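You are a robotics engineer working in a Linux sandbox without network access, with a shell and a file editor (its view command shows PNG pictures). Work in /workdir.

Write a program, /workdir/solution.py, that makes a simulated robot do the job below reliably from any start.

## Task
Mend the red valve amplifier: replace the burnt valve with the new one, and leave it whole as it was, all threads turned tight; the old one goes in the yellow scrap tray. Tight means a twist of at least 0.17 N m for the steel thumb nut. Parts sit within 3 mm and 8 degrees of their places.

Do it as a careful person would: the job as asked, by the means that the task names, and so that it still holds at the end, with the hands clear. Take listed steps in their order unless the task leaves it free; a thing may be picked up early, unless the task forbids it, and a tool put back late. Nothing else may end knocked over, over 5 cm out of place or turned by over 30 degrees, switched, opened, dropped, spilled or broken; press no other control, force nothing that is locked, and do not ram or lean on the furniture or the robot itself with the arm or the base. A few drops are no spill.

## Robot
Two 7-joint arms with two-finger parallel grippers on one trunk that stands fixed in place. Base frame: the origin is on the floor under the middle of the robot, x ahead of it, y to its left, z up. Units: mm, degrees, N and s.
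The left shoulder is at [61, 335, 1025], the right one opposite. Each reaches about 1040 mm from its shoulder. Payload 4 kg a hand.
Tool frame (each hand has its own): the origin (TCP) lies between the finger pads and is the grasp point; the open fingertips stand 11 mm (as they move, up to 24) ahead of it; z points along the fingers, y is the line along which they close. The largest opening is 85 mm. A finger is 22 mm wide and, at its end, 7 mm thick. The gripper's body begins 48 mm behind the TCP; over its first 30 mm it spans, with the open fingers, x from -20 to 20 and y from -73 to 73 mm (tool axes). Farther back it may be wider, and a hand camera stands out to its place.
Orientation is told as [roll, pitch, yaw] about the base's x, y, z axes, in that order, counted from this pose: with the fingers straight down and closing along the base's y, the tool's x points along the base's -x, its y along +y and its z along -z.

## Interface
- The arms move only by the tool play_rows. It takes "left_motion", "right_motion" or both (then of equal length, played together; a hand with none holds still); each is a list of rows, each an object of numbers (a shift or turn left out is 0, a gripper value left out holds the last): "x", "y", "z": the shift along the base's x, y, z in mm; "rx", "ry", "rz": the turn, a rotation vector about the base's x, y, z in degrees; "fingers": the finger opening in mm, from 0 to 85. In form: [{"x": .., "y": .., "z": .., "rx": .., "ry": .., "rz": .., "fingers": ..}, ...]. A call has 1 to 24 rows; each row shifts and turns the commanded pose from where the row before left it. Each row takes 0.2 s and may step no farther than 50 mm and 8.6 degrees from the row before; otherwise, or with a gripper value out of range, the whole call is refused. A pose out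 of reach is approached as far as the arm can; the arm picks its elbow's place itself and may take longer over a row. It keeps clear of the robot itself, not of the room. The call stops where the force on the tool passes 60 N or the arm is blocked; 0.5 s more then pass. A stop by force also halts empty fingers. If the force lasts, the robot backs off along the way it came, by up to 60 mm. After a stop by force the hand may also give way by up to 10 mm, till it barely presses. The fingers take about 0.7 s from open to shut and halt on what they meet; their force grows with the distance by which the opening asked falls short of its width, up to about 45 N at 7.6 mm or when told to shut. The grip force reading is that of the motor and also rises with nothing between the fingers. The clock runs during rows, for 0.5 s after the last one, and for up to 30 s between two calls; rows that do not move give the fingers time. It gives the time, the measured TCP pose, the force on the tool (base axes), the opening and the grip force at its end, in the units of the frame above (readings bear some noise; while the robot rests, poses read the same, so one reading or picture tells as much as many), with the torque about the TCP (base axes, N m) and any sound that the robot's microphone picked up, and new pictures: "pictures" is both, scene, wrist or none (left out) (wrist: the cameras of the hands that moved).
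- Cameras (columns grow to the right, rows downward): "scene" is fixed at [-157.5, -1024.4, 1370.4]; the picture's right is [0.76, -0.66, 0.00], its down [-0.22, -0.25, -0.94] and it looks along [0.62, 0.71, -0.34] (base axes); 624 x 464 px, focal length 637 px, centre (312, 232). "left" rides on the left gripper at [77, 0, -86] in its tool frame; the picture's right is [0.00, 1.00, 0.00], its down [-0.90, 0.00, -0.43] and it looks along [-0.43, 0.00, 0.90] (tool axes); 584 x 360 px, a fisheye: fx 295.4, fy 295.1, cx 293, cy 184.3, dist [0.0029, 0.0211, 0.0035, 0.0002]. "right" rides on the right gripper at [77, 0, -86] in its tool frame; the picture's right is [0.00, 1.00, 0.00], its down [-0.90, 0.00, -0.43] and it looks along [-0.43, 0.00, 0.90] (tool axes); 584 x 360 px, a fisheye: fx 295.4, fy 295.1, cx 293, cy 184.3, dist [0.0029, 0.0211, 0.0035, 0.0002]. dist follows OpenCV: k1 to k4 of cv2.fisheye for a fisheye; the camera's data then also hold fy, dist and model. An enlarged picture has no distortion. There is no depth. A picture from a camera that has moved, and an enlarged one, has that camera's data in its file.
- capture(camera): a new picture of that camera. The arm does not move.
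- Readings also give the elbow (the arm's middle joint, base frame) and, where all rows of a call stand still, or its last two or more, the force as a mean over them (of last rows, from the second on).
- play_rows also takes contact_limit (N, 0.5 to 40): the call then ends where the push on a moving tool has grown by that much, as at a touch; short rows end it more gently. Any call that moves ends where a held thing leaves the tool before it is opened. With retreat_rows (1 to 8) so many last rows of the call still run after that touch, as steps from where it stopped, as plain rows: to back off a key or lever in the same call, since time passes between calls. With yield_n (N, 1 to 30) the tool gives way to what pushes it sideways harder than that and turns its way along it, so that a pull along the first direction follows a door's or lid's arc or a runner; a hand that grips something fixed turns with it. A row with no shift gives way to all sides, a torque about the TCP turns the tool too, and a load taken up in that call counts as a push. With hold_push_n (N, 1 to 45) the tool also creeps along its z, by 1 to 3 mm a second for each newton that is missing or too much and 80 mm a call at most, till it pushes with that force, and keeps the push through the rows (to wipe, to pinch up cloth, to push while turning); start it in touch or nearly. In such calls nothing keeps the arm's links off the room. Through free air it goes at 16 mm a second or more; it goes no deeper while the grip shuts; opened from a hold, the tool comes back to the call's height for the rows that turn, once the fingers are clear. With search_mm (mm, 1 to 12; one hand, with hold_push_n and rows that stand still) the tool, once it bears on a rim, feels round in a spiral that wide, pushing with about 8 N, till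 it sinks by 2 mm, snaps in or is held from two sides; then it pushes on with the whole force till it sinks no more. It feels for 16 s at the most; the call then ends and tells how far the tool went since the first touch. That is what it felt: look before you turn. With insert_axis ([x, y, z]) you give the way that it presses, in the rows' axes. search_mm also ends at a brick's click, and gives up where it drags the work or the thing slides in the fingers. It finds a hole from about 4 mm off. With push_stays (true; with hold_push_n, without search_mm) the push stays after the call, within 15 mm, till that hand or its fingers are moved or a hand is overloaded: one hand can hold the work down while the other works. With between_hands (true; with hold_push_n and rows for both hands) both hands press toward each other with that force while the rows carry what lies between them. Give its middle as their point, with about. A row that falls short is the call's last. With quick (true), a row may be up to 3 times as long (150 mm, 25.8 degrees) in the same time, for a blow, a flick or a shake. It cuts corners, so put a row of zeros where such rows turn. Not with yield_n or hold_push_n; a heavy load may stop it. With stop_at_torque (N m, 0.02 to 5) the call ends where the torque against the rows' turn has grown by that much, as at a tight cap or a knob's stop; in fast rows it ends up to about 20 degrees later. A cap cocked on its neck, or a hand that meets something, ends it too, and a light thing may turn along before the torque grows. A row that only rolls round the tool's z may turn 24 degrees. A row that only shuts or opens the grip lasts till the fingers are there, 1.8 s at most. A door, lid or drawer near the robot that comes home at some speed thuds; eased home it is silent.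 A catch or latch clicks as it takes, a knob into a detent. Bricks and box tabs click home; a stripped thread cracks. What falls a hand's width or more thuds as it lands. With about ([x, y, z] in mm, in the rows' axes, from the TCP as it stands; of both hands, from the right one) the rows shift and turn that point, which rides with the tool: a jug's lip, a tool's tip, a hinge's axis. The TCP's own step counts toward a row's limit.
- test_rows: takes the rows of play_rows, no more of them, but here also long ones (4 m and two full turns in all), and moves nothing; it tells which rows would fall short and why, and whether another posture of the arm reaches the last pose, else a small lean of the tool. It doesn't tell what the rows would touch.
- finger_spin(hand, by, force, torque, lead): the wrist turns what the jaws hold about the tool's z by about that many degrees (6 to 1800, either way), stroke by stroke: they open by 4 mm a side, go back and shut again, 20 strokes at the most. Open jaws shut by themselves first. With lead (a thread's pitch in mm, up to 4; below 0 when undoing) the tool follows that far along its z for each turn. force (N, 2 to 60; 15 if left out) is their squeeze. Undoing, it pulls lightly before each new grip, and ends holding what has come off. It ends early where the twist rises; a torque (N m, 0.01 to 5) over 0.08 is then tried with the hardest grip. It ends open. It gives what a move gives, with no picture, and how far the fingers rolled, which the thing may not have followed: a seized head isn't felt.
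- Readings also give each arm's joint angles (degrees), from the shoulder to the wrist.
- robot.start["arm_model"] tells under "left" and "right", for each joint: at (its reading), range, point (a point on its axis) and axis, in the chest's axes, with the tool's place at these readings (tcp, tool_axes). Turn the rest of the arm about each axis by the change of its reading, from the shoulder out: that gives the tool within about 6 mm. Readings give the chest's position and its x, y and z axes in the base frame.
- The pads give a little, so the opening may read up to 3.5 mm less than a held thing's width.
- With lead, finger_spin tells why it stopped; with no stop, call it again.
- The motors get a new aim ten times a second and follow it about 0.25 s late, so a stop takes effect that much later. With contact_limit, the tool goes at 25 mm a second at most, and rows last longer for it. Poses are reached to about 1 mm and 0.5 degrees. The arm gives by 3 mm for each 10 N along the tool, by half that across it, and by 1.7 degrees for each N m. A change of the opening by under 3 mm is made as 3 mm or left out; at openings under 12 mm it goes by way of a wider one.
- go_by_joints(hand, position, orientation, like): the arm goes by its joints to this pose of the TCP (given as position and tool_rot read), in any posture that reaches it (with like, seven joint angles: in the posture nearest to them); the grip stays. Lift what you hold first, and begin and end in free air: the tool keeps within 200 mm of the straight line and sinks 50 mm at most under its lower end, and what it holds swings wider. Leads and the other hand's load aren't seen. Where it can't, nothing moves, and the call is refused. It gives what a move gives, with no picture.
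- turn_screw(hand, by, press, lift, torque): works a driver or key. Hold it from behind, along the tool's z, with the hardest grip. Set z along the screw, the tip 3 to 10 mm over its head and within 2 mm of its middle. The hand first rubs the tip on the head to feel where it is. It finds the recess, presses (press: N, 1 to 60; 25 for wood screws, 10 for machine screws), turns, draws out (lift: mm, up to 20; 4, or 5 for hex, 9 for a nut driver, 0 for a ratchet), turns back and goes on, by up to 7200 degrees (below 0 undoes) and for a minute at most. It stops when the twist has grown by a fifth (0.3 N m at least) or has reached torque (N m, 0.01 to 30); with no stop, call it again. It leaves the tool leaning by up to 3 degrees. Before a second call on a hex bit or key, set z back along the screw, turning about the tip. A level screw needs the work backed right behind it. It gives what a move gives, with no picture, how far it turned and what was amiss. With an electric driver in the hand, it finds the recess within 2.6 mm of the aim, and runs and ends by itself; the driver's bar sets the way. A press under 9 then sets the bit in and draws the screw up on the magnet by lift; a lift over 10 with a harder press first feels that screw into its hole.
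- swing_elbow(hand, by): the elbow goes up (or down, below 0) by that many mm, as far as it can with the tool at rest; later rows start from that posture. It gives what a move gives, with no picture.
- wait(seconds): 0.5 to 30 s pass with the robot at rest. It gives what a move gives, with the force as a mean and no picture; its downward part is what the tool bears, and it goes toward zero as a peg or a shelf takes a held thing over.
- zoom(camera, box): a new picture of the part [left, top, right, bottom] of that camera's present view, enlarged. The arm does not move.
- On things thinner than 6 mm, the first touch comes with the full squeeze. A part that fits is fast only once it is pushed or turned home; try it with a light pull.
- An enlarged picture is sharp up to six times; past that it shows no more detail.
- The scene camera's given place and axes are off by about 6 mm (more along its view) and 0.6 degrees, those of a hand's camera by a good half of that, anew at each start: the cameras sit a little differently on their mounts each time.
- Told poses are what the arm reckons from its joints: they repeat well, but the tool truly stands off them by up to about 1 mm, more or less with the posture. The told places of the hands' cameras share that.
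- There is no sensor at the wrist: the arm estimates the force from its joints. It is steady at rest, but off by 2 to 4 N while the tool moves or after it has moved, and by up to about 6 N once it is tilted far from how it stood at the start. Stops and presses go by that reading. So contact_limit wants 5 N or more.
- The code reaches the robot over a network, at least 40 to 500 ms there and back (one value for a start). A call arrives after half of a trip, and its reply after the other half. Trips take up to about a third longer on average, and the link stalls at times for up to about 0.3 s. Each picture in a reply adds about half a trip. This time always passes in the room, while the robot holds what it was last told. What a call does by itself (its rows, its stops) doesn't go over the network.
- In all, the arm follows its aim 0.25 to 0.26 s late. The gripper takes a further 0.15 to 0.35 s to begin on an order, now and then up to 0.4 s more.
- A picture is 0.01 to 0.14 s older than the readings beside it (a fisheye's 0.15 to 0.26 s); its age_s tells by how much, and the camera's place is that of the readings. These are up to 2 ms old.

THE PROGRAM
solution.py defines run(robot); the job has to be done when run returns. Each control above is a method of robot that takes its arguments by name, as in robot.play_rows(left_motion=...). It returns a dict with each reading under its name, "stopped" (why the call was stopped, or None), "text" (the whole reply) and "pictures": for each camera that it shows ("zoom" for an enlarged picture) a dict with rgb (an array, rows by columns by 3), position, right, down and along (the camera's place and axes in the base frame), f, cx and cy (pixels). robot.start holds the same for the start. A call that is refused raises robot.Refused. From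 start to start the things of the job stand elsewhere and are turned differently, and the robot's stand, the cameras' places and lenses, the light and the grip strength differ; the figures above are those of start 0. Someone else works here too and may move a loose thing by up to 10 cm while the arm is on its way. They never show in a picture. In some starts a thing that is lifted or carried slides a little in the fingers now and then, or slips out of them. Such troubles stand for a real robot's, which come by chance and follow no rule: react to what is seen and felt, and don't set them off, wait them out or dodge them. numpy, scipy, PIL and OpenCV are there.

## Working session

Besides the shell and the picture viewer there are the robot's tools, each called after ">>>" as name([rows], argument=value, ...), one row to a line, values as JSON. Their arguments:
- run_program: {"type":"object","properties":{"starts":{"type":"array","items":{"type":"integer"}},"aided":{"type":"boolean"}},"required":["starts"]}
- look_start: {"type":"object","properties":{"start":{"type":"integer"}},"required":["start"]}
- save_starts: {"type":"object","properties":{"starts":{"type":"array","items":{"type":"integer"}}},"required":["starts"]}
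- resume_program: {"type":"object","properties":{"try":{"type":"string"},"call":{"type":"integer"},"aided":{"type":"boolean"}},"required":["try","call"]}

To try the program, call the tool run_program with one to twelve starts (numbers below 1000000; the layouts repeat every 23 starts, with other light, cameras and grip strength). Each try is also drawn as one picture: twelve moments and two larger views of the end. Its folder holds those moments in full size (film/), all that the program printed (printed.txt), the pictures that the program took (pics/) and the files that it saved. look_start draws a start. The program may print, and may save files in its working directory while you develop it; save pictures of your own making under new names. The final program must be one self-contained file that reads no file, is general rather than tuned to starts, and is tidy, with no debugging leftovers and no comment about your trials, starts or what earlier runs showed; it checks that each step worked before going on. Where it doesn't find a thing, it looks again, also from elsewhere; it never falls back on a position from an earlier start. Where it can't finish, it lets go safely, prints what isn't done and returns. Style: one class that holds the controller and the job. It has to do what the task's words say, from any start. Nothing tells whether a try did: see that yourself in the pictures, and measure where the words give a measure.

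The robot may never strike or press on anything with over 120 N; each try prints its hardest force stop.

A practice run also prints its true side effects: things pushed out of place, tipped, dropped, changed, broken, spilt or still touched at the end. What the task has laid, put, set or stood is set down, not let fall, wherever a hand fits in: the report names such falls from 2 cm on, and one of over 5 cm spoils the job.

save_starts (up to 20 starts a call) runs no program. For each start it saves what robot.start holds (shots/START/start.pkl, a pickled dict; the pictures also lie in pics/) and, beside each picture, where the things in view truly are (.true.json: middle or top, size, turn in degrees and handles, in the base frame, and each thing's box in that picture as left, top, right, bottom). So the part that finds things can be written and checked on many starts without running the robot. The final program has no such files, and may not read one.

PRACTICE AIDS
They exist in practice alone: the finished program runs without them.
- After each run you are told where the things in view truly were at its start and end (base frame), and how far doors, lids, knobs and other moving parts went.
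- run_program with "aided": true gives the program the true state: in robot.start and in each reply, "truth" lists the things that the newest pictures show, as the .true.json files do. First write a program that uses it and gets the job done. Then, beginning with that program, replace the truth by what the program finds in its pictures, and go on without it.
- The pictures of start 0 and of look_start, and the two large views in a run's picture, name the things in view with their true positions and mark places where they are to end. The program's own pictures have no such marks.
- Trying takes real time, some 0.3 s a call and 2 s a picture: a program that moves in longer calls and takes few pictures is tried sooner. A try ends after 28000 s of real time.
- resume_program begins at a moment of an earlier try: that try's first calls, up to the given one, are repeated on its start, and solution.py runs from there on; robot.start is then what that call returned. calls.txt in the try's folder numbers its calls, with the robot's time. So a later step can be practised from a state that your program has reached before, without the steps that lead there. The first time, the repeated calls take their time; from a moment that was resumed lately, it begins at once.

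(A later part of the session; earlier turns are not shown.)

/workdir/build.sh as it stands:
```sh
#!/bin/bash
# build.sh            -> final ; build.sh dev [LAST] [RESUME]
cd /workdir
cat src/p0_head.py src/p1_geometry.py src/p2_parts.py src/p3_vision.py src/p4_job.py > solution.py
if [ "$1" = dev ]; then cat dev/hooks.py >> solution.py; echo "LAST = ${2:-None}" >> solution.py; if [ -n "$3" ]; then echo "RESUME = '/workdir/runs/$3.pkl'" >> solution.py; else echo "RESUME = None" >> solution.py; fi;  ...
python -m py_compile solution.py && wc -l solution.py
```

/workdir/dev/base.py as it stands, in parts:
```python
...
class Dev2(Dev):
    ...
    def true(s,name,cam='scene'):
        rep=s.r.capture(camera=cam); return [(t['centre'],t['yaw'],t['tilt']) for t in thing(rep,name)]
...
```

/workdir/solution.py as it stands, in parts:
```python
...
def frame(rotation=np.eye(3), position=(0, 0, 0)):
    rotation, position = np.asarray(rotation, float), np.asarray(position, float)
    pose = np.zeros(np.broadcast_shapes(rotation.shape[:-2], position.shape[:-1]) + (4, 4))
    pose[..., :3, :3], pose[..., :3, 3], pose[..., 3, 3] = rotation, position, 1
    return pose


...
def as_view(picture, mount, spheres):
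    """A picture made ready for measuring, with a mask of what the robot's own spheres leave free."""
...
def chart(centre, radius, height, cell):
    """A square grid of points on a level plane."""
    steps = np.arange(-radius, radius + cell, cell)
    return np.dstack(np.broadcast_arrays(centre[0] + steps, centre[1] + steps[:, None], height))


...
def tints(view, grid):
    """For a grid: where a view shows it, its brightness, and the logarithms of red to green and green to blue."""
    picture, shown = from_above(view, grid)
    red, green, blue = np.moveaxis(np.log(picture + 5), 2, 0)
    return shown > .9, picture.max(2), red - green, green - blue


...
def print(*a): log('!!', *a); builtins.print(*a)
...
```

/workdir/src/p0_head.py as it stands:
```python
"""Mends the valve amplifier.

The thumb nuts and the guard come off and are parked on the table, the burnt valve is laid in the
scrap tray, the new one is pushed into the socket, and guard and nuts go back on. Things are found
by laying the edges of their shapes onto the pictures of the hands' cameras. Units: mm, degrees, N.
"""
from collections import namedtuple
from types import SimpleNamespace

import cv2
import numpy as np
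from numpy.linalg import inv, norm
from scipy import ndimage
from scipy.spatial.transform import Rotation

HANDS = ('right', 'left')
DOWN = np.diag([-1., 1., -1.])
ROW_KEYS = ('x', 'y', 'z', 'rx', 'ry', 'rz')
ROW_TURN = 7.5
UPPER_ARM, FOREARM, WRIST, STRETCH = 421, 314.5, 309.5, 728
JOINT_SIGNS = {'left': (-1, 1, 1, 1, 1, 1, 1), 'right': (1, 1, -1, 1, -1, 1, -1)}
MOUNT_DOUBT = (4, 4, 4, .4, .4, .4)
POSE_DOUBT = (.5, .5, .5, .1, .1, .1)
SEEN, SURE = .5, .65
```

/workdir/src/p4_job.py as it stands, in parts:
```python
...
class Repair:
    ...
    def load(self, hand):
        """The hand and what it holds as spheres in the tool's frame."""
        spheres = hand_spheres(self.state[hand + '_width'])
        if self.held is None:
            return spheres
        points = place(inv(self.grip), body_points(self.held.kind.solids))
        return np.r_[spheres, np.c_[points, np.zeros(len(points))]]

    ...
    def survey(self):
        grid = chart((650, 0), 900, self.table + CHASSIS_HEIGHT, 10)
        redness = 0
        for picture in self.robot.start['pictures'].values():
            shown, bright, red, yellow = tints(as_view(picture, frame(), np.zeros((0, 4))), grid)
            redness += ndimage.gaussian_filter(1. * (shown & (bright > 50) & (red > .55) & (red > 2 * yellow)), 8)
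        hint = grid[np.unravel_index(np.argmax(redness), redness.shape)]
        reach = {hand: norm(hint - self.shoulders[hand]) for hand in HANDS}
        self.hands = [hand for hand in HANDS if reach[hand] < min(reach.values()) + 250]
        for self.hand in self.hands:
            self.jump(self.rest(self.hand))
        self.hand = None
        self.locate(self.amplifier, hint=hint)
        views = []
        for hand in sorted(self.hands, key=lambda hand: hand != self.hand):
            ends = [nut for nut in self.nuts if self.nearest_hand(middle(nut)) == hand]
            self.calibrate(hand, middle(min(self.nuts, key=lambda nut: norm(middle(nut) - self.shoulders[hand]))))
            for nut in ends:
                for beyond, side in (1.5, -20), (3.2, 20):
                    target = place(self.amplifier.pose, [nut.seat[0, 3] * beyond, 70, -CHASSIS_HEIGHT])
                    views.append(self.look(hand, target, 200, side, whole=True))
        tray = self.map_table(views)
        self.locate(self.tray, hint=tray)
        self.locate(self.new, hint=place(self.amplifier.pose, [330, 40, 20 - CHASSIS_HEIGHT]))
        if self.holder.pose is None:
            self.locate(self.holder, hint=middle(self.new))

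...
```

```bash
cd /workdir && sed -n '381,$p' src/p4_job.py; cat dev/hooks.py
```

```text
        labels, count = ndimage.label(ndimage.binary_opening(blue & (self.margins == 0), iterations=2))
        for label in range(1, count + 1):
            (x, y), (a, b), angle = cv2.minAreaRect(self.ground[labels == label][:, :2].astype(np.float32))
            cloth = Kind([Solid(0, 0, a / 2 + 5, b / 2 + 5, 0, 65)], (0, 0, 0), max(a, b) / 2, [])
            self.add('cloth', cloth, pose=shift(x, y, self.table) @ turn('z', angle))
        yellowness = ndimage.gaussian_filter(1. * yellow, 10)
        return self.ground[np.unravel_index(np.argmax(yellowness), yellowness.shape)]

    def margin(self, points):
        """How far points lie inside the bare part of the table."""
        cells = np.round((points[..., :2] - self.ground[0, 0, :2]) / 5).astype(int).clip(0, len(self.margins) - 1)
        return self.margins[cells[..., 1], cells[..., 0]]

    def free_places(self, thing):
        """Poses in which a thing could wait on the table, and how good each is."""
        kind = thing.kind
        stances = {id(GUARD): headings(15), id(NUT): NUT.spins[::2]}.get(id(kind), kind.stances[0][0][::3])
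        spots = self.ground[::7, ::7][self.margins[::7, ::7] > 30]
        spots = spots[np.min([norm(spots - self.shoulders[hand], axis=1) for hand in self.hands], 0) < 830]
        goals = (frame(position=spots)[:, None] @ stances).reshape(-1, 4, 4)
        outline = body_points([part._replace(top=part.foot) for part in kind.solids])
        margin = self.margin(place(goals, outline)).min(1)
        goals, margin = goals[margin > 25], margin[margin > 25]
        gap = self.gap(place(goals, outline), self.others(thing)).min(1)
        worth = np.minimum(gap, 100) / 40 + np.minimum(margin, 60) / 40 - norm(where(goals) - middle(thing), axis=1) / 250
        if kind is GUARD:
            worth -= abs(wrapped(heading(goals[:, :3, 0]) - heading(thing.pose[:3, 0]))) / 90
        return goals[gap > 25], worth[gap > 25]

    # ------------------------------------------------------------ taking and putting

    def best_grasp(self, thing, goals, worth, hands):
        """The hand and its pose that take a thing best so that it can go to one of the goals, or None."""
        kind, best, choice = thing.kind, -np.inf, None
        takes = thing.pose @ kind.spins[:, None] @ kind.grips
        for hand in hands:
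            take = self.merit(hand, takes, kind)
            usable = np.flatnonzero(take.max(0) > -np.inf)
            pose, thing.pose = thing.pose, None
            put = self.merit(hand, goals[:, None] @ kind.grips[usable], kind) + np.reshape(worth, (-1, 1))
            thing.pose = pose
            for index, total in zip(usable, take.max(0)[usable] + put.max(0, initial=-np.inf)):
                if total > best:
                    best, choice = total, (hand, take[:, index].argmax(), index)
        return choice

    def take(self, thing, goals, worth=0, hands=None):
        """Pick a thing up so that it can go to one of the goals."""
        choice = self.best_grasp(thing, goals, worth, hands or self.hands)
        if choice is None:
            raise RuntimeError(f'there is no way to take the {thing.name}')
        hand, spin, index = choice
        thing.pose = thing.pose @ thing.kind.spins[spin]
        self.reach(hand, thing.pose @ thing.kind.grips[index], thing.kind)
        self.fingers(0)
        if abs(self.state[hand + '_width'] - thing.kind.width) > 4:
            raise RuntimeError(f'the fingers missed the {thing.name}')
        self.lift(thing)

    def reach(self, hand, grasp, kind):
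        self.use(hand)
        self.travel(shift(z=kind.lift) @ grasp)
        self.fingers(kind.width + 12)
        self.descend(shift(z=35) @ grasp, 8)
        self.settle(shift(z=35) @ grasp)
        if self.descend(grasp, 4) > 3:
            raise RuntimeError('the fingers met something on their way down')

    def lift(self, thing):
        tool = self.here()
        offset = place(inv(tool), middle(thing))[1]
        self.held, self.grip = thing, inv(thing.pose) @ tool @ shift(y=offset)
        thing.seated, thing.hand = False, self.hand
        self.glide(shift(z=24) @ tool, 4)
        self.glide(shift(z=thing.kind.lift) @ tool, 15)

    def lower(self, goals, worth=0, near=12):
        """Bring the held thing down onto the best of the goals; gives how much too high it stands."""
        kind = self.held.kind
        merit = self.merit(self.hand, goals @ self.grip, kind) + worth
        merit -= [norm(between(self.here(), goal @ self.grip)[3:]) / 360 for goal in goals]
        if not len(goals) or merit.max() == -np.inf:
            raise RuntimeError(f'there is no way to put the {self.held.name} down')
        goal = goals[merit.argmax()]
        self.travel(shift(z=kind.lift) @ goal @ self.grip)
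        self.inspect()
        self.settle(shift(z=kind.lift) @ goal @ self.grip)
        if self.descend(shift(z=near) @ goal @ self.grip, 8) < 3:
            self.settle(shift(z=near) @ goal @ self.grip)
            self.descend(shift(z=-8) @ goal @ self.grip, 2.5)
        return self.held.pose[2, 3] - goal[2, 3]

    def release(self):
        kind, self.held = self.held.kind, None
        self.fingers(kind.width + 12)
        self.rise(kind.lift)

    def set_down(self, goals, worth=0):
        if self.lower(goals, worth) > 6:
            raise RuntimeError(f'something is in the way of the {self.held.name}')
        self.release()

    def fetch(self, thing, goals, hands=None):
        """Have a thing in hand for one of the goals, making room for the fingers where that is needed."""
        if self.held is thing:
            return
        self.locate(thing, thing.hand)
        hands = hands or self.hands
        if self.best_grasp(thing, goals, 0, hands) is None:
            self.make_room(thing, goals, hands)
            self.locate(thing, thing.hand)
        self.take(thing, goals, 0, hands)

    def make_room(self, thing, goals, hands):
        """Move the holder a little aside, or else lay the thing where it is easier to take."""
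        home, options = self.holder.pose, []
        for aside in (headings(30) @ shift(x=30))[:, :3, 3] if thing is self.new and not self.holder.hand else []:
            self.holder.pose = shift(*aside) @ home
            gap = self.gap(place(self.holder.pose, body_points(HOLDER.solids[:1])), self.others(self.holder))
            if gap[gap > -100].min() > 4 and self.best_grasp(thing, goals, 0, hands):
                options.append((gap.min(), self.holder.pose))
        self.holder.pose = home
        if options:
            worth, places = map(np.array, zip(*options))
            self.take(self.holder, places, worth / 10)
            self.set_down(places, worth / 10)
        else:
            self.park(thing)

    def park(self, thing):
        """Put a thing on a free place of the table."""
        if self.held is not thing:
            if thing.seated:
                self.locate(self.amplifier, focus=where(thing.seat))
            else:
                self.locate(thing, thing.hand)
            self.take(thing, *self.free_places(thing))
        self.set_down(*self.free_places(thing))

    # ------------------------------------------------------------ the thumb nuts

    def nut_grasp(self, nut, hands):
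        """The hand and its pose, in the middle of a stroke, that turn a nut best on its stud."""
        poses = self.amplifier.pose @ nut.seat @ grips([8], 20, [0])
        strokes = poses[:, None] @ turn('z', np.array([-STROKE, 0, STROKE]) / 2)
        ease = {(hand, index): self.ease(hand, strokes[index]).min() for hand in hands for index in range(2)}
        hand, index = max(ease, key=ease.get)
        return hand, poses[index]

    def stroke(self, grasp, sense, height, regrip=True):
        """One stroke round a nut, which stands at a height over its seat; sense 1 tightens."""
        begin = shift(z=height) @ grasp @ turn('z', -sense * STROKE / 2)
        back = sweep(self.here(), begin, 20)[::-2][::-1]
        rows = [{'fingers': NUT.width + 9.}] + as_rows(self.here(), back) + [{'fingers': 0.}] if regrip else []
        stopped = self.play(rows + [{'rz': -sense * STROKE / 4}] * 4)
        if stopped or abs(self.state[self.hand + '_width'] - NUT.width) > 4:
            raise RuntimeError(f'the nut cannot be turned: {stopped}')

    def comes_along(self):
        """Whether the gripped thing follows a light pull."""
        height = self.here()[2, 3]
        self.play([{'z': 4.}, {}, {}])
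        return self.here()[2, 3] - height > 2.5

    def remove_nut(self, nut):
        if nut.seated:
            hand, _ = self.nut_grasp(nut, self.hands)
            self.locate(self.amplifier, hand, where(nut.seat))
            hand, grasp = self.nut_grasp(nut, [hand])
            self.reach(hand, grasp, NUT)
            for _ in range(24):
                for _ in range(3):
                    height = min(nut.strokes * PITCH / 6, 5)
                    self.stroke(grasp, -1, height)
                    nut.strokes += 1
                if self.comes_along():
                    break
            else:
                raise RuntimeError(f'the {nut.name} does not come off')
            nut.pose = self.here() @ inv(NUT.grips[0])
            self.lift(nut)
        self.park(nut)

    def fit_nut(self, nut):
        hand, _ = self.nut_grasp(nut, self.hands)
        if self.held is not nut:
            self.locate(self.amplifier, hand, where(nut.seat))
        hand, grasp = self.nut_grasp(nut, [hand])
        if nut.seated:
            self.reach(hand, grasp, NUT)
        else:
            self.start_nut(nut, hand, grasp)
        self.tighten(nut, grasp)
        self.rise(NUT.lift)

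    def start_nut(self, nut, hand, grasp):
        """Set a nut on its stud and turn it till the thread holds."""
        begin = grasp @ turn('z', -STROKE / 2)
        self.fetch(nut, (begin @ inv(NUT.grips[0]))[None], [hand])
        spin = turn('z', heading((inv(nut.seat) @ inv(self.amplifier.pose) @ begin @ inv(self.grip))[:3, 0]))
        goal = self.amplifier.pose @ nut.seat @ shift(z=5) @ spin
        if self.lower(goal[None], near=14) > 3:
            self.play([{}] * 4, hold_push_n=8, search_mm=5)
        if nut.pose[2, 3] - goal[2, 3] > 3.5 or norm(where(nut.pose) - where(goal)) > 7:
            raise RuntimeError(f'the {nut.name} missed its stud')
        self.held = None
        self.stroke(grasp, 1, 5, regrip=False)
        for _ in range(4):
            self.stroke(grasp, 1, 4.5)
        if self.comes_along():
            nut.pose = self.here() @ inv(NUT.grips[0])
            self.lift(nut)
            raise RuntimeError(f'the thread of the {nut.name} did not catch')
        nut.seated, nut.pose = True, self.amplifier.pose @ nut.seat
        nut.strokes -= 5

    def tighten(self, nut, grasp):
        """Run a nut down nearly as far as it was undone, and on till it resists twice."""
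        while nut.strokes > 7:
            self.stroke(grasp, 1, min(nut.strokes * PITCH / 6, 5))
            nut.strokes -= 1
        firm = 0
        for _ in range(30):
            self.fingers(NUT.width + 9)
            self.glide(grasp @ turn('z', -STROKE / 2))
            reply = self.call('finger_spin', hand=self.hand, by=STROKE - 2, lead=PITCH, torque=TIGHT)
            firm = firm + 1 if 'twist' in (reply['stopped'] or '') else 0
            if firm == 2:
                return
        raise RuntimeError(f'the {nut.name} does not get tight')

    # ------------------------------------------------------------ the valves and the guard

    def scrap_valve(self):
        if self.held is not self.burnt:
            self.locate(self.tray)
        goals = self.tray.pose @ shift(z=TRAY_FLOOR) @ VALVE.stances[0][0]
        if self.burnt.seated:
            self.locate(self.amplifier, self.nearest_hand(middle(self.tray)), where(SOCKET))
            self.take(self.burnt, goals)
        self.fetch(self.burnt, goals)
        self.set_down(goals)

    def fit_valve(self):
        if self.held is not self.new:
            self.locate(self.amplifier, self.nearest_hand(middle(self.new)), where(SOCKET))
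        goals = self.amplifier.pose @ SOCKET @ VALVE.spins
        self.fetch(self.new, goals)
        self.heard = ''
        self.lower(goals, near=20)
        self.play([{}] * 6, hold_push_n=22, search_mm=5, insert_axis=[0, 0, -1])
        if 'snap' not in self.heard:
            raise RuntimeError('the new valve did not go home')
        self.release()
        self.new.seated = True

    def fit_guard(self):
        if self.held is not self.guard:
            self.locate(self.amplifier, self.guard.hand)
        self.fetch(self.guard, self.amplifier.pose[None])
        if self.lower(self.amplifier.pose[None], near=24) > 5:
            self.play([{}] * 4, hold_push_n=8, search_mm=4, insert_axis=[0, 0, -1])
        if self.guard.pose[2, 3] - self.amplifier.pose[2, 3] > 5:
            raise RuntimeError('the guard missed its studs')
        self.release()
        self.guard.seated = True

    # ------------------------------------------------------------ the job

    def recover(self, start_over):
        """Get clear after a mishap; a thing in hand is kept unless the step is to start over."""
        if self.hand is None:
            return
        if self.held is None:
            self.fingers(min(self.state[self.hand + '_width'] + 12, 85))
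        self.rise(self.held.kind.lift if self.held else 50)
        if self.held and start_over:
            self.park(self.held)

    def persist(self, step, *arguments):
        for attempt in range(6):
            try:
                if attempt:
                    self.recover(attempt % 2 == 0)
                step(*arguments)
                return True
            except (RuntimeError, self.robot.Refused) as mishap:
                print(f'{mishap}')
        return False

    def steps(self):
        return [('look over the table', self.survey),
                *((f'take off the {nut.name}', self.remove_nut, nut) for nut in self.nuts),
                ('take off the guard', self.park, self.guard),
                ('lay the burnt valve in the tray', self.scrap_valve),
                ('fit the new valve', self.fit_valve),
                ('put the guard back', self.fit_guard),
                *((f'screw the {nut.name} tight', self.fit_nut, nut) for nut in self.nuts)]

    def finish(self):
        if self.held:
            self.park(self.held)
        if self.hand:
            self.travel(self.rest(self.hand))

    def run(self):
        steps = self.steps()
        while steps and self.persist(*steps[0][1:]):
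            steps.pop(0)
        self.persist(self.finish)
        print('Not done: ' + '; '.join(step[0] for step in steps) if steps else 'The amplifier is mended.')


def run(robot):
    Repair(robot).run()


# ================= dev hooks
import pickle, time, builtins, traceback, os
np.set_printoptions(precision=1, suppress=True, linewidth=200)
_log = open('log.txt', 'a', buffering=1)
def log(*a): _log.write(' '.join(map(str, a)) + '\n')
def print(*a): log('!!', *a); builtins.print(*a)
NAMES = {'amplifier': 'red valve amplifier', 'guard': 'black valve guard', 'right thumb nut': 'steel thumb nut', 'left thumb nut': 'steel thumb nut', 'burnt valve': 'burnt valve', 'new valve': 'new valve', 'valve holder': 'wooden valve holder', 'scrap tray': 'yellow scrap tray'}
CENTRE = {'amplifier': (0, 29, 3), 'guard': (0, 0, 44), 'valve holder': (0, 0, 12.5), 'scrap tray': (0, 0, 15)}
class Dev(Repair):
    calls = 0; npic = 0; events = []
    def error(s, thing):
        if thing.pose is None: return None
        c = place(thing.pose, CENTRE.get(thing.name, thing.kind.middle))
        T = [t for t in s.state.get('truth') or [] if t['name'] == NAMES.get(thing.name) and 'centre' in t]
        if not T: return c
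        t = min(T, key=lambda t: norm(c - t['centre']))
        return f"at {c} err {c - t['centre']} yaw {heading(thing.pose[:3, 0]):.1f}/{t['yaw']} tilt {tilt(thing.pose):.1f}/{t['tilt']}"
    def call(s, control, **a):
        try: r = super().call(control, **a)
        finally:
            s.calls += 1
            if s.state.get('stopped') and control not in ('zoom', 'capture'): log('    stop', control, s.state['stopped'][:110], where(s.here()))
        if r.get('heard'): log('    heard', r['heard'], s.state['time_s'])
        if control == 'go_by_joints': log('    jump', s.state[s.hand + '_joint angles'])
        return r
    def picture(s, *a):
        v = super().picture(*a); v.n = s.npic; s.npic += 1
        os.makedirs('v', exist_ok=True)
        p = dict(v.lens); p['rgb'] = cv2.imencode('.png', p['rgb'])[1]
        pickle.dump(dict(pic=p, pose=v.pose, tool=s.here(), hand=s.hand, width=s.state[s.hand + '_width'], truth=s.state.get('truth'), held=s.held and s.held.name, grip=s.grip,
                         things={t.name: (t.pose, t.seated) for t in s.things}), open(f'v/{v.n}.pkl', 'wb'))
        return v
    def fitted(s, *a, **k):
        r = super().fitted(*a, **k); s.fits.append(round(float(r[0]), 2)); return r
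    fits = []
    def spot(s, thing, views, centre, radius):
        t = time.process_time(); r = super().spot(thing, views, centre, radius)
        log(f'  spot {thing.name} r{radius} {s.hand} views', [v.n for v in views], r, s.fits, s.error(thing), f'cpu {time.process_time() - t:.1f}'); s.fits = []
        return r
    def inspect(s):
        g = s.grip; s.picture(middle(s.held), 20) if 0 else None
        before = s.held.pose; super().inspect(); after = s.held.pose
        s.held.pose = before; e0 = s.error(s.held); s.held.pose = after
        log('  inspect', s.held.name, 'view', s.npic - 1, 'change', between(inv(g), inv(s.grip)), '\n     was', e0, '\n     now', s.error(s.held))
    def calibrate(s, hand, target):
        super().calibrate(hand, target); log('  calibrate', hand, between(frame(), s.mounts[hand]), s.error(s.guard))
    def best_grasp(s, thing, *a):
        t = time.process_time(); r = super().best_grasp(thing, *a)
        if r: g = thing.kind.grips[r[2]]; log('  grasp', thing.name, r[0], 'lean', round(180 - tilt(g)), 'camera', 'top' if g[2, 0] > 0 else 'below', 'h', round(place(g, [0, 0, 16])[2]), f'cpu {time.process_time() - t:.1f}')
        else: log('  no grasp', thing.name)
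        return r
    def lower(s, *a, **k):
        r = super().lower(*a, **k); log('  lowered', s.held.name, round(r, 1), s.error(s.held), 'joints', np.round(s.state[s.hand + '_joint angles'])); return r
    def lift(s, thing):
        log('  lift', thing.name, s.hand, 'strokes', thing.strokes, 'width', s.state[s.hand + '_width'], 'force', s.state[s.hand + '_grasp_force'], 'joints', np.round(s.state[s.hand + '_joint angles'])); super().lift(thing)
    def persist(s, step, *a):
        log(f"== {step.__name__} {[t.name for t in a]} t {s.state['time_s']} cpu {time.process_time():.0f} wall {time.time() - s.t0:.0f}")
        s.save(step.__name__)
        return super().persist(step, *a)
    def save(s, tag):
        d = {k: v for k, v in s.__dict__.items() if k not in ('robot', 'state', 'lenses')}
        pickle.dump(dict(d, time=s.state['time_s'], lenses={h: dict(l) for h, l in s.lenses.items()}, shoulders=s.shoulders, kinds=None,
                         things=[dict(vars(t), kind=None if t.name != 'cloth' else [tuple(p) for p in t.kind.solids]) for t in s.things], **{k: None for k in ('amplifier', 'guard', 'nuts', 'burnt', 'new', 'holder', 'tray', 'held')}), open(f'state{s.stepno}.pkl', 'wb'))
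        s.stepno += 1
    stepno = 0
    def restore(s, path):
        d = pickle.load(open(path, 'rb'))
        for k in ('mounts', 'hands', 'hand', 'table', 'ground', 'margins', 'lenses', 'cameras', 'stepno'): setattr(s, k, d[k])
        for k, t in enumerate(d['things']):
            if t['name'] == 'cloth': s.add('cloth', Kind([Solid(*p) for p in t['kind']], (0, 0, 0), 100, []), pose=t['pose'])
            else: vars(s.things[k]).update({a: b for a, b in t.items() if a != 'kind'})
    def steps(s): return super().steps()[s.stepno:LAST]
def run(robot):
    if RESUME:
        d = pickle.load(open(RESUME, 'rb')); robot.start.setdefault('pictures', {}).update(d['lenses'])
        if 'arm_model' not in robot.start: robot.start['arm_model'] = {h: {'point': [0, d['shoulders'][h] - robot.start['chest position']]} for h in HANDS}
    j = Dev(robot); j.t0 = time.time()
    if RESUME: j.restore(RESUME)
    j.run()
    log('end', j.state['time_s'], 'wall', round(time.time() - j.t0))
```

```bash
cd /workdir && sed -i 's/(red > 2 \* yellow)), 8)/(red > 2 * yellow)), 15)/' src/p4_job.py && cat > /tmp/h.py <<'E'
import sys,pickle,json,glob
sys.path.insert(0,'/workdir')
import solution as S
from solution import *
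for n in range(43):
    st=pickle.load(open(f'/workdir/shots/{n}/start.pkl','rb'))
    grid = chart((650, 0), 900, 796, 10)
    redness = 0
    for picture in st['pictures'].values():
        shown, bright, red, yellow = tints(as_view(picture, frame(), np.zeros((0, 4))), grid)
        redness += ndimage.gaussian_filter(1. * (shown & (bright > 50) & (red > .55) & (red > 2 * yellow)), 15)
    hint = grid[np.unravel_index(np.argmax(redness), redness.shape)]
    T=[t for f in glob.glob(f'/workdir/shots/{n}/pics/*.true.json') for t in (lambda j: j if isinstance(j,list) else j.get('things',j.get('truth')))(json.load(open(f))) if 'amplifier' in t['name']]
    print(n, (hint-T[0]['centre'])[:2], end='; ')
E
./build.sh dev 1 && python /tmp/h.py
```

```text
1248 solution.pyTraceback (most recent call last):
  File "/tmp/h.py", line 14, in <module>
    print(n, (hint-T[0]['centre'])[:2], end='; ')
    ~~~~~^^^^^^^^^^^^^^^^^^^^^^^^^^^^^^^^^^^^^^^^
TypeError: print() got an unexpected keyword argument 'end'
```

```bash
cd /workdir && sed -i 's/^from solution import \*/from solution import *\nfrom builtins import print/' /tmp/h.py && python /tmp/h.py; rm -f log.txt
```

```text
0 [-30. -66.]; 1 [-20. -35.]; 2 [-24.  29.]; 3 [-7. -1.]; 4 [-9. -7.]; 5 [-12.  22.]; 6 [-5. 13.]; 7 [ -7. -35.]; 8 [-21.  30.]; 9 [-12. -44.]; 10 [50. 42.]; 11 [-13.  17.]; 12 [-23. -23.]; 13 [-18.  38.]; 14 [-28.  11.]; 15 [-11. -62.]; 16 [-18.  11.]; 17 [-20. -27.]; 18 [-21. -14.]; 19 [ -7. -19.]; 20 [-16.  27.]; 21 [-13. -57.]; 22 [-20. -38.]; 23 [-10. -66.]; 24 [-30. -35.]; 25 [-24. -41.]; 26 [ -7. -31.]; 27 [-9. 33.]; 28 [-22.  22.]; 29 [ -5. -27.]; 30 [  3. -25.]; 31 [-31.  20.]; 32 [ -2. -44.]; 33 [-31. -18.]; 34 [  7. -33.]; 35 [-23.  27.]; 36 [-8. 28.]; 37 [ 2. 31.]; 38 [-1. 18.]; 39 [-18.  11.]; 40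 [-20. -17.]; 41 [48. 35.]; 42 [-17. -19.]; 
```

>>> run_program(starts=[0], aided=true)

```text
start 0: the program ran to its end; ended at 149 s after 92 calls; force stops 0; side effects: none; picture: runs/017_start0/film.png
truly, at the start (base frame, mm): red valve amplifier middle [650.0, -24.0, 799.0], turned -92.0 degrees; black valve guard middle [620.0, -23.0, 840.0], turned -92.0 degrees; small valve middle [622.0, 37.0, 828.0], turned -92.0 degrees; small valve middle [621.0, -3.0, 828.0], turned -92.0 degrees; new valve middle [769.0, -408.0, 766.0], turned -32.0 degrees; steel thumb nut middle [625.0, 103.0, 807.0], turned -92.0 degrees; steel thumb nut middle [616.0, -149.0, 807.0], turned -92.0 degrees; burnt valve middle [619.0, -69.0, 837.0], turned -92.0 degrees; yellow scrap tray top [930.0, 194.0, 754.0], turned -111.0 degrees; blue cloth middle [718.0, 260.0, 771.0], its own corners [[605.0, 240.0, 751.0], [709.0, 260.0, 751.0], [843.0, 333.0, 752.0], [680.0, 218.0, 754.0]], 18% lying open
truly, at the end (base frame, mm): red valve amplifier middle [650.0, -24.0, 799.0], turned -92.0 degrees; black valve guard middle [620.0, -23.0, 840.0], turned -92.0 degrees; small valve middle [622.0, 37.0, 828.0], turned -92.0 degrees; small valve middle [621.0, -3.0, 828.0], turned -92.0 degrees; new valve middle [769.0, -408.0, 766.0], turned -32.0 degrees; steel thumb nut middle [625.0, 103.0, 807.0], turned -92.0 degrees; steel thumb nut middle [616.0, -149.0, 807.0], turned -92.0 degrees; burnt valve middle [619.0, -69.0, 837.0], turned -92.0 degrees; yellow scrap tray top [930.0, 194.0, 754.0], turned -111.0 degrees; wooden valve holder middle [699.0, -344.0, 762.0], turned -97.0 degrees; blue cloth middle [718.0, 260.0, 771.0], its own corners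 [[605.0, 240.0, 751.0], [709.0, 260.0, 751.0], [843.0, 333.0, 752.0], [680.0, 218.0, 754.0]], 18% lying open
The amplifier is mended.
```

```bash
cd /workdir && cat runs/017_start0/log.txt; ls runs/017_start0
```

```text
== survey [] t 0.0 cpu 0 wall 0
    jump [-53.1, 20.4, -49.1, 98.0, 23.1, 49.6, -18.4]
    jump [-52.3, 21.1, -48.9, 96.9, 23.8, 50.6, -19.2]
  spot amplifier r130 right views [0, 1] True [0.74, 0.17, 0.13, 0.14, 0.13] at [646.7 -23.4 798.5] err [-3.3  0.6 -0.5] yaw -92.5/-92.0 tilt 0.0/0 cpu 2.8
  spot amplifier r25 right views [2, 3] True [0.77] at [646.6 -24.  798. ] err [-3.4 -0.  -1. ] yaw -92.5/-92.0 tilt 0.0/0 cpu 0.2
  calibrate right [ 2.8 -2.7 -0.8 -0.1  0.  -0.2] at [621.3 -24.  839.1] err [ 1.3 -1.  -0.9] yaw -92.2/-92.0 tilt 0.0/0
  calibrate left [-0.9 -3.7 -0.9  0.1 -0.   0.1] at [619.7 -21.9 839.6] err [-0.3  1.1 -0.4] yaw -91.7/-92.0 tilt 0.0/0
  spot scrap tray r130 left views [14, 15] True [0.71, 0.37, 0.23, 0.22, 0.16] at [926.3 192.8 765.4] err [-3.7 -1.2  0.4] yaw 69.3/-111.0 tilt 0.0/0 cpu 0.6
  spot scrap tray r25 left views [16, 17] True [0.78] at [928.8 194.5 765.8] err [-1.2  0.5  0.8] yaw 69.2/-111.0 tilt 0.0/0 cpu 0.1
  spot valve holder r130 right views [18, 19] True [0.98, 0.29, 0.24, 0.21, 0.16] at [ 697.9 -345.2  762.3] err [-1.1 -1.2  0.3] yaw 82.7/-97.0 tilt 0.0/0 cpu 0.4
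  spot new valve r130 right views [18, 19] False [0.05, 0.39, 0.32, 0.34, 0.33, 0.34] None cpu 0.6
  spot valve holder r130 right views [20, 21] True [0.98] at [ 698.  -345.5  762.3] err [-1.  -1.5  0.3] yaw 82.7/-97.0 tilt 0.0/0 cpu 0.1
  spot new valve r130 right views [20, 21] False [0.08, 0.33, 0.38, 0.34, 0.4, 0.28] None cpu 0.6
  spot valve holder r130 right views [22, 23] False [0.0, 0.19, 0.14, 0.14, 0.14, 0.13] at [ 698.  -345.5  762.3] err [-1.  -1.5  0.3] yaw 82.7/-97.0 tilt 0.0/0 cpu 0.4
  spot new valve r130 right views [22, 23] False [0.0, 0.36, 0.49, 0.24, 0.25, 0.21] None cpu 0.5
  spot valve holder r130 right views [24, 25] True [0.92] at [ 699.9 -344.3  762.1] err [ 0.9 -0.3  0.1] yaw 82.8/-97.0 tilt 0.0/0 cpu 0.1
  spot new valve r130 right views [24, 25] True [0.09, 0.73, 0.4, 0.22, 0.13, 0.16] at [ 768.9 -408.9  765.1] err [-0.1 -0.9 -0.9] yaw -125.5/-32.0 tilt 90.0/91 cpu 0.5
  spot valve holder r90 right views [26, 27] True [0.98] at [ 699.8 -345.6  761.9] err [ 0.8 -1.6 -0.1] yaw 82.8/-97.0 tilt 0.0/0 cpu 0.1
  spot new valve r25 right views [26, 27] True [0.27, 0.84] at [ 768.8 -410.1  765.3] err [-0.2 -2.1 -0.7] yaw -125.6/-32.0 tilt 90.0/91 cpu 0.1
== finish [] t 144.4 cpu 9 wall 129
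!! The amplifier is mended.
end 148.4 wall 132
calls.txt
film
film.png
log.txt
pics
printed.txt
solution.py
state0.pkl
state1.pkl
v
```

```bash
cd /workdir && ./build.sh dev
```

```text
1248 solution.py
```

>>> run_program(starts=[0,3], aided=true)

```text
start 0: the program ran to its end; ended at 1293 s after 612 calls; force stops 0; side effects: none; picture: runs/018_start0/film.png
truly, at the start (base frame, mm): red valve amplifier middle [650.0, -24.0, 799.0], turned -92.0 degrees; black valve guard middle [620.0, -23.0, 840.0], turned -92.0 degrees; small valve middle [622.0, 37.0, 828.0], turned -92.0 degrees; small valve middle [621.0, -3.0, 828.0], turned -92.0 degrees; new valve middle [769.0, -408.0, 766.0], turned -32.0 degrees; steel thumb nut middle [625.0, 103.0, 807.0], turned -92.0 degrees; steel thumb nut middle [616.0, -149.0, 807.0], turned -92.0 degrees; burnt valve middle [619.0, -69.0, 837.0], turned -92.0 degrees; yellow scrap tray top [930.0, 194.0, 754.0], turned -111.0 degrees; blue cloth middle [718.0, 260.0, 771.0], its own corners [[605.0, 240.0, 751.0], [709.0, 260.0, 751.0], [843.0, 333.0, 752.0], [680.0, 218.0, 754.0]], 18% lying open
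truly, at the end (base frame, mm): red valve amplifier middle [649.0, -24.0, 799.0], turned -92.0 degrees; black valve guard middle [619.0, -22.0, 840.0], turned -92.0 degrees; small valve middle [621.0, 37.0, 828.0], turned -92.0 degrees; small valve middle [620.0, -3.0, 828.0], turned -92.0 degrees; new valve middle [617.0, -68.0, 837.0], turned 3.0 degrees; steel thumb nut middle [561.0, 196.0, 758.0], turned 6.0 degrees; steel thumb nut middle [583.0, -567.0, 760.0], turned 162.0 degrees; burnt valve middle [931.0, 194.0, 770.0], turned 81.0 degrees; yellow scrap tray top [930.0, 194.0, 754.0], turned -111.0 degrees; wooden valve holder middle [699.0, -344.0, 762.0], turned -97.0 degrees; blue cloth middle [718.0, 260.0, 771.0], its own corners [[605.0, 240.0, 751.0], [709.0, 260.0, 751.0], [843.0, 333.0, 752.0], [680.0, 218.0, 754.0]], 18% lying open
there is no way to take the right thumb nut
the fingers missed the right thumb nut
the right thumb nut slipped out of the fingers
there is no way to take the right thumb nut
there is no way to take the right thumb nut
there is no way to take the right thumb nut
Not done: screw the right thumb nut tight; screw the left thumb nut tight

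start 3: the program ran to its end; ended at 1371 s after 565 calls; force stops 0; side effects: none; picture: runs/018_start3/film.png
truly, at the start (base frame, mm): red valve amplifier middle [627.0, 31.0, 799.0], turned -105.0 degrees; black valve guard middle [599.0, 38.0, 840.0], turned -105.0 degrees; small valve middle [614.0, 96.0, 828.0], turned -105.0 degrees; small valve middle [604.0, 58.0, 828.0], turned -105.0 degrees; new valve middle [713.0, -328.0, 766.0], turned -173.0 degrees; steel thumb nut middle [631.0, 160.0, 807.0], turned -105.0 degrees; steel thumb nut middle [566.0, -83.0, 807.0], turned -105.0 degrees; burnt valve middle [587.0, -6.0, 837.0], turned -105.0 degrees; yellow scrap tray top [871.0, 199.0, 754.0], turned -85.0 degrees; wooden valve holder middle [622.0, -283.0, 762.0], turned -85.0 degrees
truly, at the end (base frame, mm): red valve amplifier middle [627.0, 31.0, 799.0], turned -105.0 degrees; black valve guard middle [677.0, -555.0, 794.0], turned -135.0 degrees; small valve middle [614.0, 96.0, 828.0], turned -105.0 degrees; small valve middle [604.0, 57.0, 828.0], turned -105.0 degrees; new valve middle [748.0, -241.0, 765.0], turned 175.0 degrees; steel thumb nut middle [501.0, 251.0, 758.0], turned -98.0 degrees; steel thumb nut middle [572.0, -415.0, 758.0], turned 159.0 degrees; burnt valve middle [870.0, 198.0, 770.0], turned 46.0 degrees; yellow scrap tray top [871.0, 199.0, 754.0], turned -85.0 degrees; blue cloth middle [668.0, 310.0, 771.0], its own corners [[555.0, 290.0, 751.0], [659.0, 310.0, 751.0], [793.0, 383.0, 752.0], [630.0, 268.0, 754.0]], 18% lying open; wooden valve holder middle [622.0, -283.0, 762.0], turned -85.0 degrees
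the new valve did not go home
the new valve did not go home
the new valve did not go home
the new valve did not go home
the new valve did not go home
the new valve did not go home
Not done: fit the new valve; put the guard back; screw the right thumb nut tight; screw the left thumb nut tight
```

```bash
cd /workdir && cut -c1-230 runs/018_start0/log.txt | sed -n '20,$p'
```

```text
== remove_nut ['right thumb nut'] t 144.9 cpu 10 wall 136
  spot amplifier r25 right views [28, 29] True [0.89] at [650.1 -25.2 798.6] err [ 0.1 -1.2 -0.4] yaw -92.2/-92.0 tilt 0.0/0 cpu 0.2
  lift right thumb nut right strokes 54 width 23.2 force 44.7 joints [ -8.  64. -64.  71.  56.  76.  68.]
  inspect right thumb nut view 30 change [-0.6 -0.   0.   0.   0.9  0. ] 
     was at [ 594.9 -294.2  807.6] err [-0.1 -1.2 -1.4] yaw -59.9/-128.0 tilt 0.2/0 
     now at [ 595.3 -294.8  807.6] err [ 0.3 -1.8 -1.4] yaw -59.9/-128.0 tilt 0.7/0
    stop play_rows stopped in row 9 (right hand): the force on the tool changed by as much as was asked; the commanded pose now l [ 594.4 -293.4  776.2]
    stop play_rows stopped in row 3 (right hand): the force on the tool changed by as much as was asked; the commanded pose now l [ 594.9 -292.7  776.3]
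  lowered right thumb nut -1.2 at [ 595.4 -293.6  756.3] err [ 0.4 -1.6 -1.7] yaw -59.9/-128.0 tilt 0.0/1 joints [-26.  65. -61.  86.  61.  66.  73.]
== remove_nut ['left thumb nut'] t 457.8 cpu 11 wall 566
  spot amplifier r25 left views [31, 32] True [0.88] at [648.1 -23.1 798.4] err [-1.9  0.9 -0.6] yaw -92.0/-92.0 tilt 0.0/0 cpu 0.2
  lift left thumb nut left strokes 48 width 23.2 force 44.8 joints [ 38.  54.  34.  68. -29.  66.  58.]
  inspect left thumb nut view 33 change [-0.5  0.   0.  -0.   0.6 -0. ] 
     was at [559.5 196.9 807.3] err [-0.5 -0.1 -0.7] yaw 120.2/7.0 tilt 0.2/1 
     now at [559.2 197.4 807.3] err [-0.8  0.4 -0.7] yaw 120.2/7.0 tilt 0.5/1
    stop play_rows stopped in row 9 (left hand): the force on the tool changed by as much as was asked; the commanded pose now li [560.4 196.2 777.3]
    stop play_rows stopped in row 4 (left hand): the force on the tool changed by as much as was asked; the commanded pose now li [560.7 196.1 777.2]
  lowered left thumb nut -0.3 at [560.2 196.7 757.2] err [-0.8  0.7 -0.8] yaw 119.6/7.0 tilt 0.4/1 joints [ 33.  49.  31.  91. -31.  49.  70.]
== park ['guard'] t 742.5 cpu 12 wall 983
  spot amplifier r25 right views [34, 35] True [0.81] at [649.  -23.1 798. ] err [-0.   0.9 -1. ] yaw -92.1/-92.0 tilt 0.0/0 cpu 0.2
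  grasp guard right lean 0 camera below h 62 cpu 0.1
  lift guard right strokes 0 width 56.0 force 44.8 joints [  9.  67. -67.  52.  58.  87.  33.]
  inspect guard view 36 change [-3.1  0.   1.1  0.  -0.1  0. ] 
     was at [ 628.6 -608.5  894.1] err [-0.4  0.5 -0.9] yaw -89.7/-89.0 tilt 0.2/0 
     now at [ 628.6 -611.5  893. ] err [-0.4 -2.5 -2. ] yaw -89.8/-89.0 tilt 0.3/0
    stop play_rows stopped in row 10 (right hand): the force on the tool changed by as much as was asked; the commanded pose now  [ 630.4 -605.5  826.7]
    stop play_rows stopped in row 4 (right hand): the force on the tool changed by as much as was asked; the commanded pose now l [ 630.9 -605.5  826.7]
  lowered guard -2.0 at [ 630.9 -608.3  791.5] err [-0.1 -3.3 -2.5] yaw -89.8/-89.0 tilt 0.1/0 joints [-48.  72. -72.  57.  65.  85.  85.]
== scrap_valve [] t 801.2 cpu 13 wall 1045
  spot scrap tray r25 left views [37, 38] True [0.79] at [929.3 194.4 766. ] err [-0.7  0.4  1. ] yaw 69.3/-111.0 tilt 0.0/0 cpu 0.1
  spot amplifier r25 left views [39, 40] True [0.85] at [647.2 -22.1 797.8] err [-1.8  1.9 -1.2] yaw -91.2/-92.0 tilt 0.0/0 cpu 0.2
  grasp burnt valve left lean 60 camera below h 52 cpu 0.1
  lift burnt valve left strokes 0 width 30.0 force 44.7 joints [82. 72. 52. 68. 14. 50. 81.]
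    heard pop 843.9
  inspect burnt valve view 41 change [-2.6  0.1  1.4 -0.  -1.8  0. ] 
     was at [927.6 194.4 829.9] err [ 0.6  1.4 -0.1] yaw 79.0/79.0 tilt 90.0/90 
     now at [926.  194.6 828.7] err [-1.   1.6 -1.3] yaw 157.1/79.0 tilt 88.2/90
  lowered burnt valve -1.6 at [930.6 193.7 768.7] err [-0.4  0.7 -0.3] yaw -24.8/81.0 tilt 90.2/92 joints [ 18.  74.  36.  38. -47.  44.  21.]
== fit_valve [] t 863.9 cpu 13 wall 1109
  spot amplifier r25 right views [42, 43] True [0.95] at [648.9 -23.7 797.9] err [-0.1  0.3 -1.1] yaw -92.2/-92.0 tilt 0.0/0 cpu 0.1
  spot valve holder r90 right views [44, 45] True [0.97] at [ 699.4 -345.5  761.6] err [ 0.4 -1.5 -0.4] yaw 82.8/-97.0 tilt 0.0/0 cpu 0.1
  spot new valve r25 right views [44, 45] True [0.25, 0.85] at [ 768.5 -410.   765.2] err [-0.5 -2.  -0.8] yaw -125.5/-32.0 tilt 90.0/91 cpu 0.1
  grasp new valve right lean 45 camera below h 45 cpu 0.0
  grasp new valve right lean 45 camera below h 45 cpu 0.0
  lift new valve right strokes 0 width 29.5 force 44.7 joints [-50.  94. -89.  60.  57.  57.  56.]
  inspect new valve view 46 change [ 0.4 -0.1  0.2  0.   1.3 -0. ] 
     was at [616.7 -69.3 895.7] err [-0.3 -1.3  0.7] yaw -17.3/6.0 tilt 0.4/1 
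     now at [617.4 -69.6 895.2] err [ 0.4 -1.6  0.2] yaw -17.3/6.0 tilt 1.1/1
    stop play_rows stopped in row 7 (right hand): the force on the tool changed by as much as was asked; the commanded pose now l [606.1 -64.2 864.6]
    stop play_rows stopped in row 3 (right hand): the force on the tool changed by as much as was asked; the commanded pose now l [606.3 -64.3 864.6]
  lowered new valve 11.8 at [618.5 -68.  847.8] err [ 1.5 -1.   0.8] yaw -17.2/3.0 tilt 0.3/1 joints [ 13.  58. -55. 100. 102.  79.  52.]
    stop play_rows stopped in row 6 (right hand): it sank and bears again, or is held from two sides; the commanded pose is now t [605.2 -65.6 853.8]
    heard snap 926.0
== fit_guard [] t 929.1 cpu 14 wall 1181
  spot amplifier r25 right views [47, 48] True [0.7] at [648.3 -24.8 798.2] err [-0.7 -0.8 -0.8] yaw -92.2/-92.0 tilt 0.0/0 cpu 0.2
  spot guard r25 right views [49, 50] True [0.8] at [ 631.6 -605.9  791. ] err [ 0.6 -0.9 -3. ] yaw -90.0/-89.0 tilt 0.1/0 cpu 0.1
  grasp guard right lean 0 camera below h 62 cpu 0.0
  grasp guard right lean 0 camera below h 62 cpu 0.0
  lift guard right strokes 0 width 56.0 force 44.4 joints [-49.  76. -79.  57.  72.  89.  84.]
  inspect guard view 51 change [-1.2  0.   0.3 -0.   0.1 -0.1] 
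     was at [618.8 -23.1 939.2] err [ 0.8 -1.1 -2.8] yaw -92.3/-92.0 tilt 0.4/0 
     now at [618.7 -24.4 939. ] err [ 0.7 -2.4 -3. ] yaw -92.2/-92.0 tilt 0.4/0
    stop play_rows stopped in row 14 (right hand): the force on the tool changed by as much as was asked; the commanded pose now  [619.  -23.4 871. ]
    stop play_rows stopped in row 4 (right hand): the force on the tool changed by as much as was asked; the commanded pose now l [619.5 -22.8 871.2]
  lowered guard -2.1 at [619.5 -24.  837.1] err [ 0.5 -2.  -2.9] yaw -92.3/-92.0 tilt 0.1/0 joints [  8.  70. -74.  52.  64.  90.  31.]
== fit_nut ['right thumb nut'] t 993.4 cpu 15 wall 1253
  spot amplifier r25 right views [52, 53] True [0.88] at [648.9 -24.3 798.4] err [-0.1 -0.3 -0.6] yaw -92.2/-92.0 tilt 0.0/0 cpu 0.1
  spot right thumb nut r25 right views [54, 55] True [0.91] at [ 595.4 -293.4  756.4] err [ 0.4 -1.4 -1.6] yaw -60.2/-128.0 tilt 0.0/0 cpu 0.1
  no grasp right thumb nut
  spot right thumb nut r25 right views [56, 57] True [0.9] at [ 595.6 -293.3  756.5] err [ 0.6 -1.3 -1.5] yaw -60.1/-128.0 tilt 0.0/0 cpu 0.1
  grasp right thumb nut right lean 0 camera below h 12 cpu 0.3
  lift right thumb nut right strokes 54 width 23.2 force 44.6 joints [-29.  72. -73.  85.  70.  75.  69.]
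  inspect right thumb nut view 58 change [-0.2 -0.   0.4  0.   1.1  0. ] 
     was at [ 594.  -468.7  807.1] err [ 0.  -0.7 -1.9] yaw -60.1/-128.0 tilt 0.1/1 
     now at [ 594.2 -469.   806.8] err [ 0.2 -1.  -2.2] yaw -60.1/-128.0 tilt 1.1/1
    stop play_rows stopped in row 9 (right hand): the force on the tool changed by as much as was asked; the commanded pose now l [ 594.6 -467.8  776.1]
    stop play_rows stopped in row 3 (right hand): the force on the tool changed by as much as was asked; the commanded pose now l [ 594.6 -467.8  776.2]
  lowered right thumb nut -1.2 at [ 594.9 -468.5  756.3] err [-0.1 -1.5 -1.7] yaw -60.1/-128.0 tilt 0.2/1 joints [-46.  73. -73.  82.  72.  77.  88.]
  spot right thumb nut r25 right views [59, 60] True [0.87] at [ 594.5 -468.1  756.3] err [-0.5 -1.1 -1.7] yaw -60.7/-128.0 tilt 0.2/0 cpu 0.1
  no grasp right thumb nut
!! there is no way to take the right thumb nut
  spot amplifier r25 right views [61, 62] True [0.86] at [648.7 -24.2 798.5] err [-0.3 -0.2 -0.5] yaw -92.1/-92.0 tilt 0.0/0 cpu 0.1
  spot right thumb nut r25 right views [63, 64] True [0.87] at [ 594.5 -468.   756.5] err [-0.5 -1.  -1.5] yaw -61.1/-128.0 tilt 0.2/0 cpu 0.1
  no grasp right thumb nut
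  spot right thumb nut r25 right views [65, 66] True [0.87] at [ 594.6 -468.1  756.7] err [-0.4 -1.1 -1.3] yaw -60.7/-128.0 tilt 0.2/0 cpu 0.1
  grasp right thumb nut right lean 0 camera below h 12 cpu 0.3
!! the fingers missed the right thumb nut
  spot amplifier r25 right views [67, 68] True [0.89] at [649.4 -24.4 798.6] err [ 0.4 -0.4 -0.4] yaw -92.2/-92.0 tilt 0.0/0 cpu 0.1
  spot right thumb nut r25 right views [69, 70] False [0.05, 0.06, 0.05, 0.04, 0.09, 0.04, 0.0, 0.07, 0.06, 0.3, 0.07] at [ 594.6 -468.1  756.7] err [10.6 82.9 -1.3] yaw -60.7/-130.0 tilt 0.2/0 cpu 0.4
  spot right thumb nut r130 right views [71, 72] True [0.02, 0.94, 0.27, 0.22, 0.21, 0.19, 0.0, 0.0, 0.24, 0.29, 0.78] at [ 583.  -551.5  757.3] err [-1.  -0.5 -0.7] yaw -0.7/-130.0 tilt 0.0/0 cpu 0.9
  spot right thumb nut r25 right views [73, 74] True [0.88] at [ 583.6 -552.3  757.2] err [-0.4 -1.3 -0.8] yaw -0.1/-130.0 tilt 0.0/0 cpu 0.1
  no grasp right thumb nut
  spot right thumb nut r25 right views [75, 76] True [0.88] at [ 583.7 -552.2  757.1] err [-0.3 -1.2 -0.9] yaw -0.4/-130.0 tilt 0.0/0 cpu 0.1
  grasp right thumb nut right lean 0 camera below h 12 cpu 0.2
  lift right thumb nut right strokes 54 width 24.5 force 45.0 joints [ -30.   52.  -12.   78.   12.   51. -106.]
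    stop play_rows stopped in row 3 (right hand): the held thing left the tool; the commanded pose is now the measured one [ 583.4 -552.8  827.6]
!! the right thumb nut slipped out of the fingers
  spot amplifier r25 right views [77, 78] True [0.88] at [649.3 -24.4 798.6] err [ 0.3 -0.4 -0.4] yaw -92.2/-92.0 tilt 0.0/0 cpu 0.1
  spot right thumb nut r25 right views [79, 80] False [0.14, 0.4, 0.08, 0.13, 0.06, 0.09, 0.0, 0.23, 0.16, 0.35, 0.14] at [ 583.6 -552.5  807.2] err [ 0.6 14.5 47.2] yaw 59.6/162.0 tilt 0.0/50 cpu 0.5
  spot right thumb nut r130 right views [81, 82] True [0.08, 0.28, 0.18, 0.26, 0.23, 0.23, 0.69, 0.52, 0.5, 0.64, 0.49] at [ 538.8 -501.4  761.8] err [-44.2  65.6   1.8] yaw 179.5/162.0 tilt 90.0/50 cpu 0.9
  spot right thumb nut r25 right views [83, 84] True [0.68] at [ 538.5 -500.8  761.7] err [-44.5  66.2   1.7] yaw 179.6/162.0 tilt 90.0/50 cpu 0.1
  no grasp right thumb nut
  spot right thumb nut r25 right views [85, 86] True [0.76] at [ 537.6 -497.6  761.6] err [-45.4  69.4   1.6] yaw 179.6/162.0 tilt 90.0/50 cpu 0.1
  no grasp right thumb nut
!! there is no way to take the right thumb nut
  spot amplifier r25 right views [87, 88] True [0.87] at [649.3 -24.3 798.5] err [ 0.3 -0.3 -0.5] yaw -92.2/-92.0 tilt 0.0/0 cpu 0.1
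  spot right thumb nut r25 right views [89, 90] True [0.72] at [ 538.4 -496.4  761.5] err [-44.6  70.6   1.5] yaw 179.9/162.0 tilt 90.0/50 cpu 0.1
  no grasp right thumb nut
  spot right thumb nut r25 right views [91, 92] True [0.69] at [ 538.2 -499.9  761.4] err [-44.8  67.1   1.4] yaw 179.8/162.0 tilt 90.0/50 cpu 0.1
  no grasp right thumb nut
!! there is no way to take the right thumb nut
  spot amplifier r25 right views [93, 94] True [0.87] at [648.7 -24.3 798.6] err [-0.3 -0.3 -0.4] yaw -92.1/-92.0 tilt 0.0/0 cpu 0.1
  spot right thumb nut r25 right views [95, 96] True [0.72] at [ 538.2 -498.8  761.3] err [-44.8  68.2   1.3] yaw 179.8/162.0 tilt 90.0/50 cpu 0.1
  no grasp right thumb nut
  spot right thumb nut r25 right views [97, 98] True [0.68] at [ 538.4 -495.5  761.2] err [-44.6  71.5   1.2] yaw 179.8/162.0 tilt 90.0/50 cpu 0.1
  no grasp right thumb nut
!! there is no way to take the right thumb nut
== finish [] t 1289.0 cpu 23 wall 1577
!! Not done: screw the right thumb nut tight; screw the left thumb nut tight
end 1292.7 wall 1580
```

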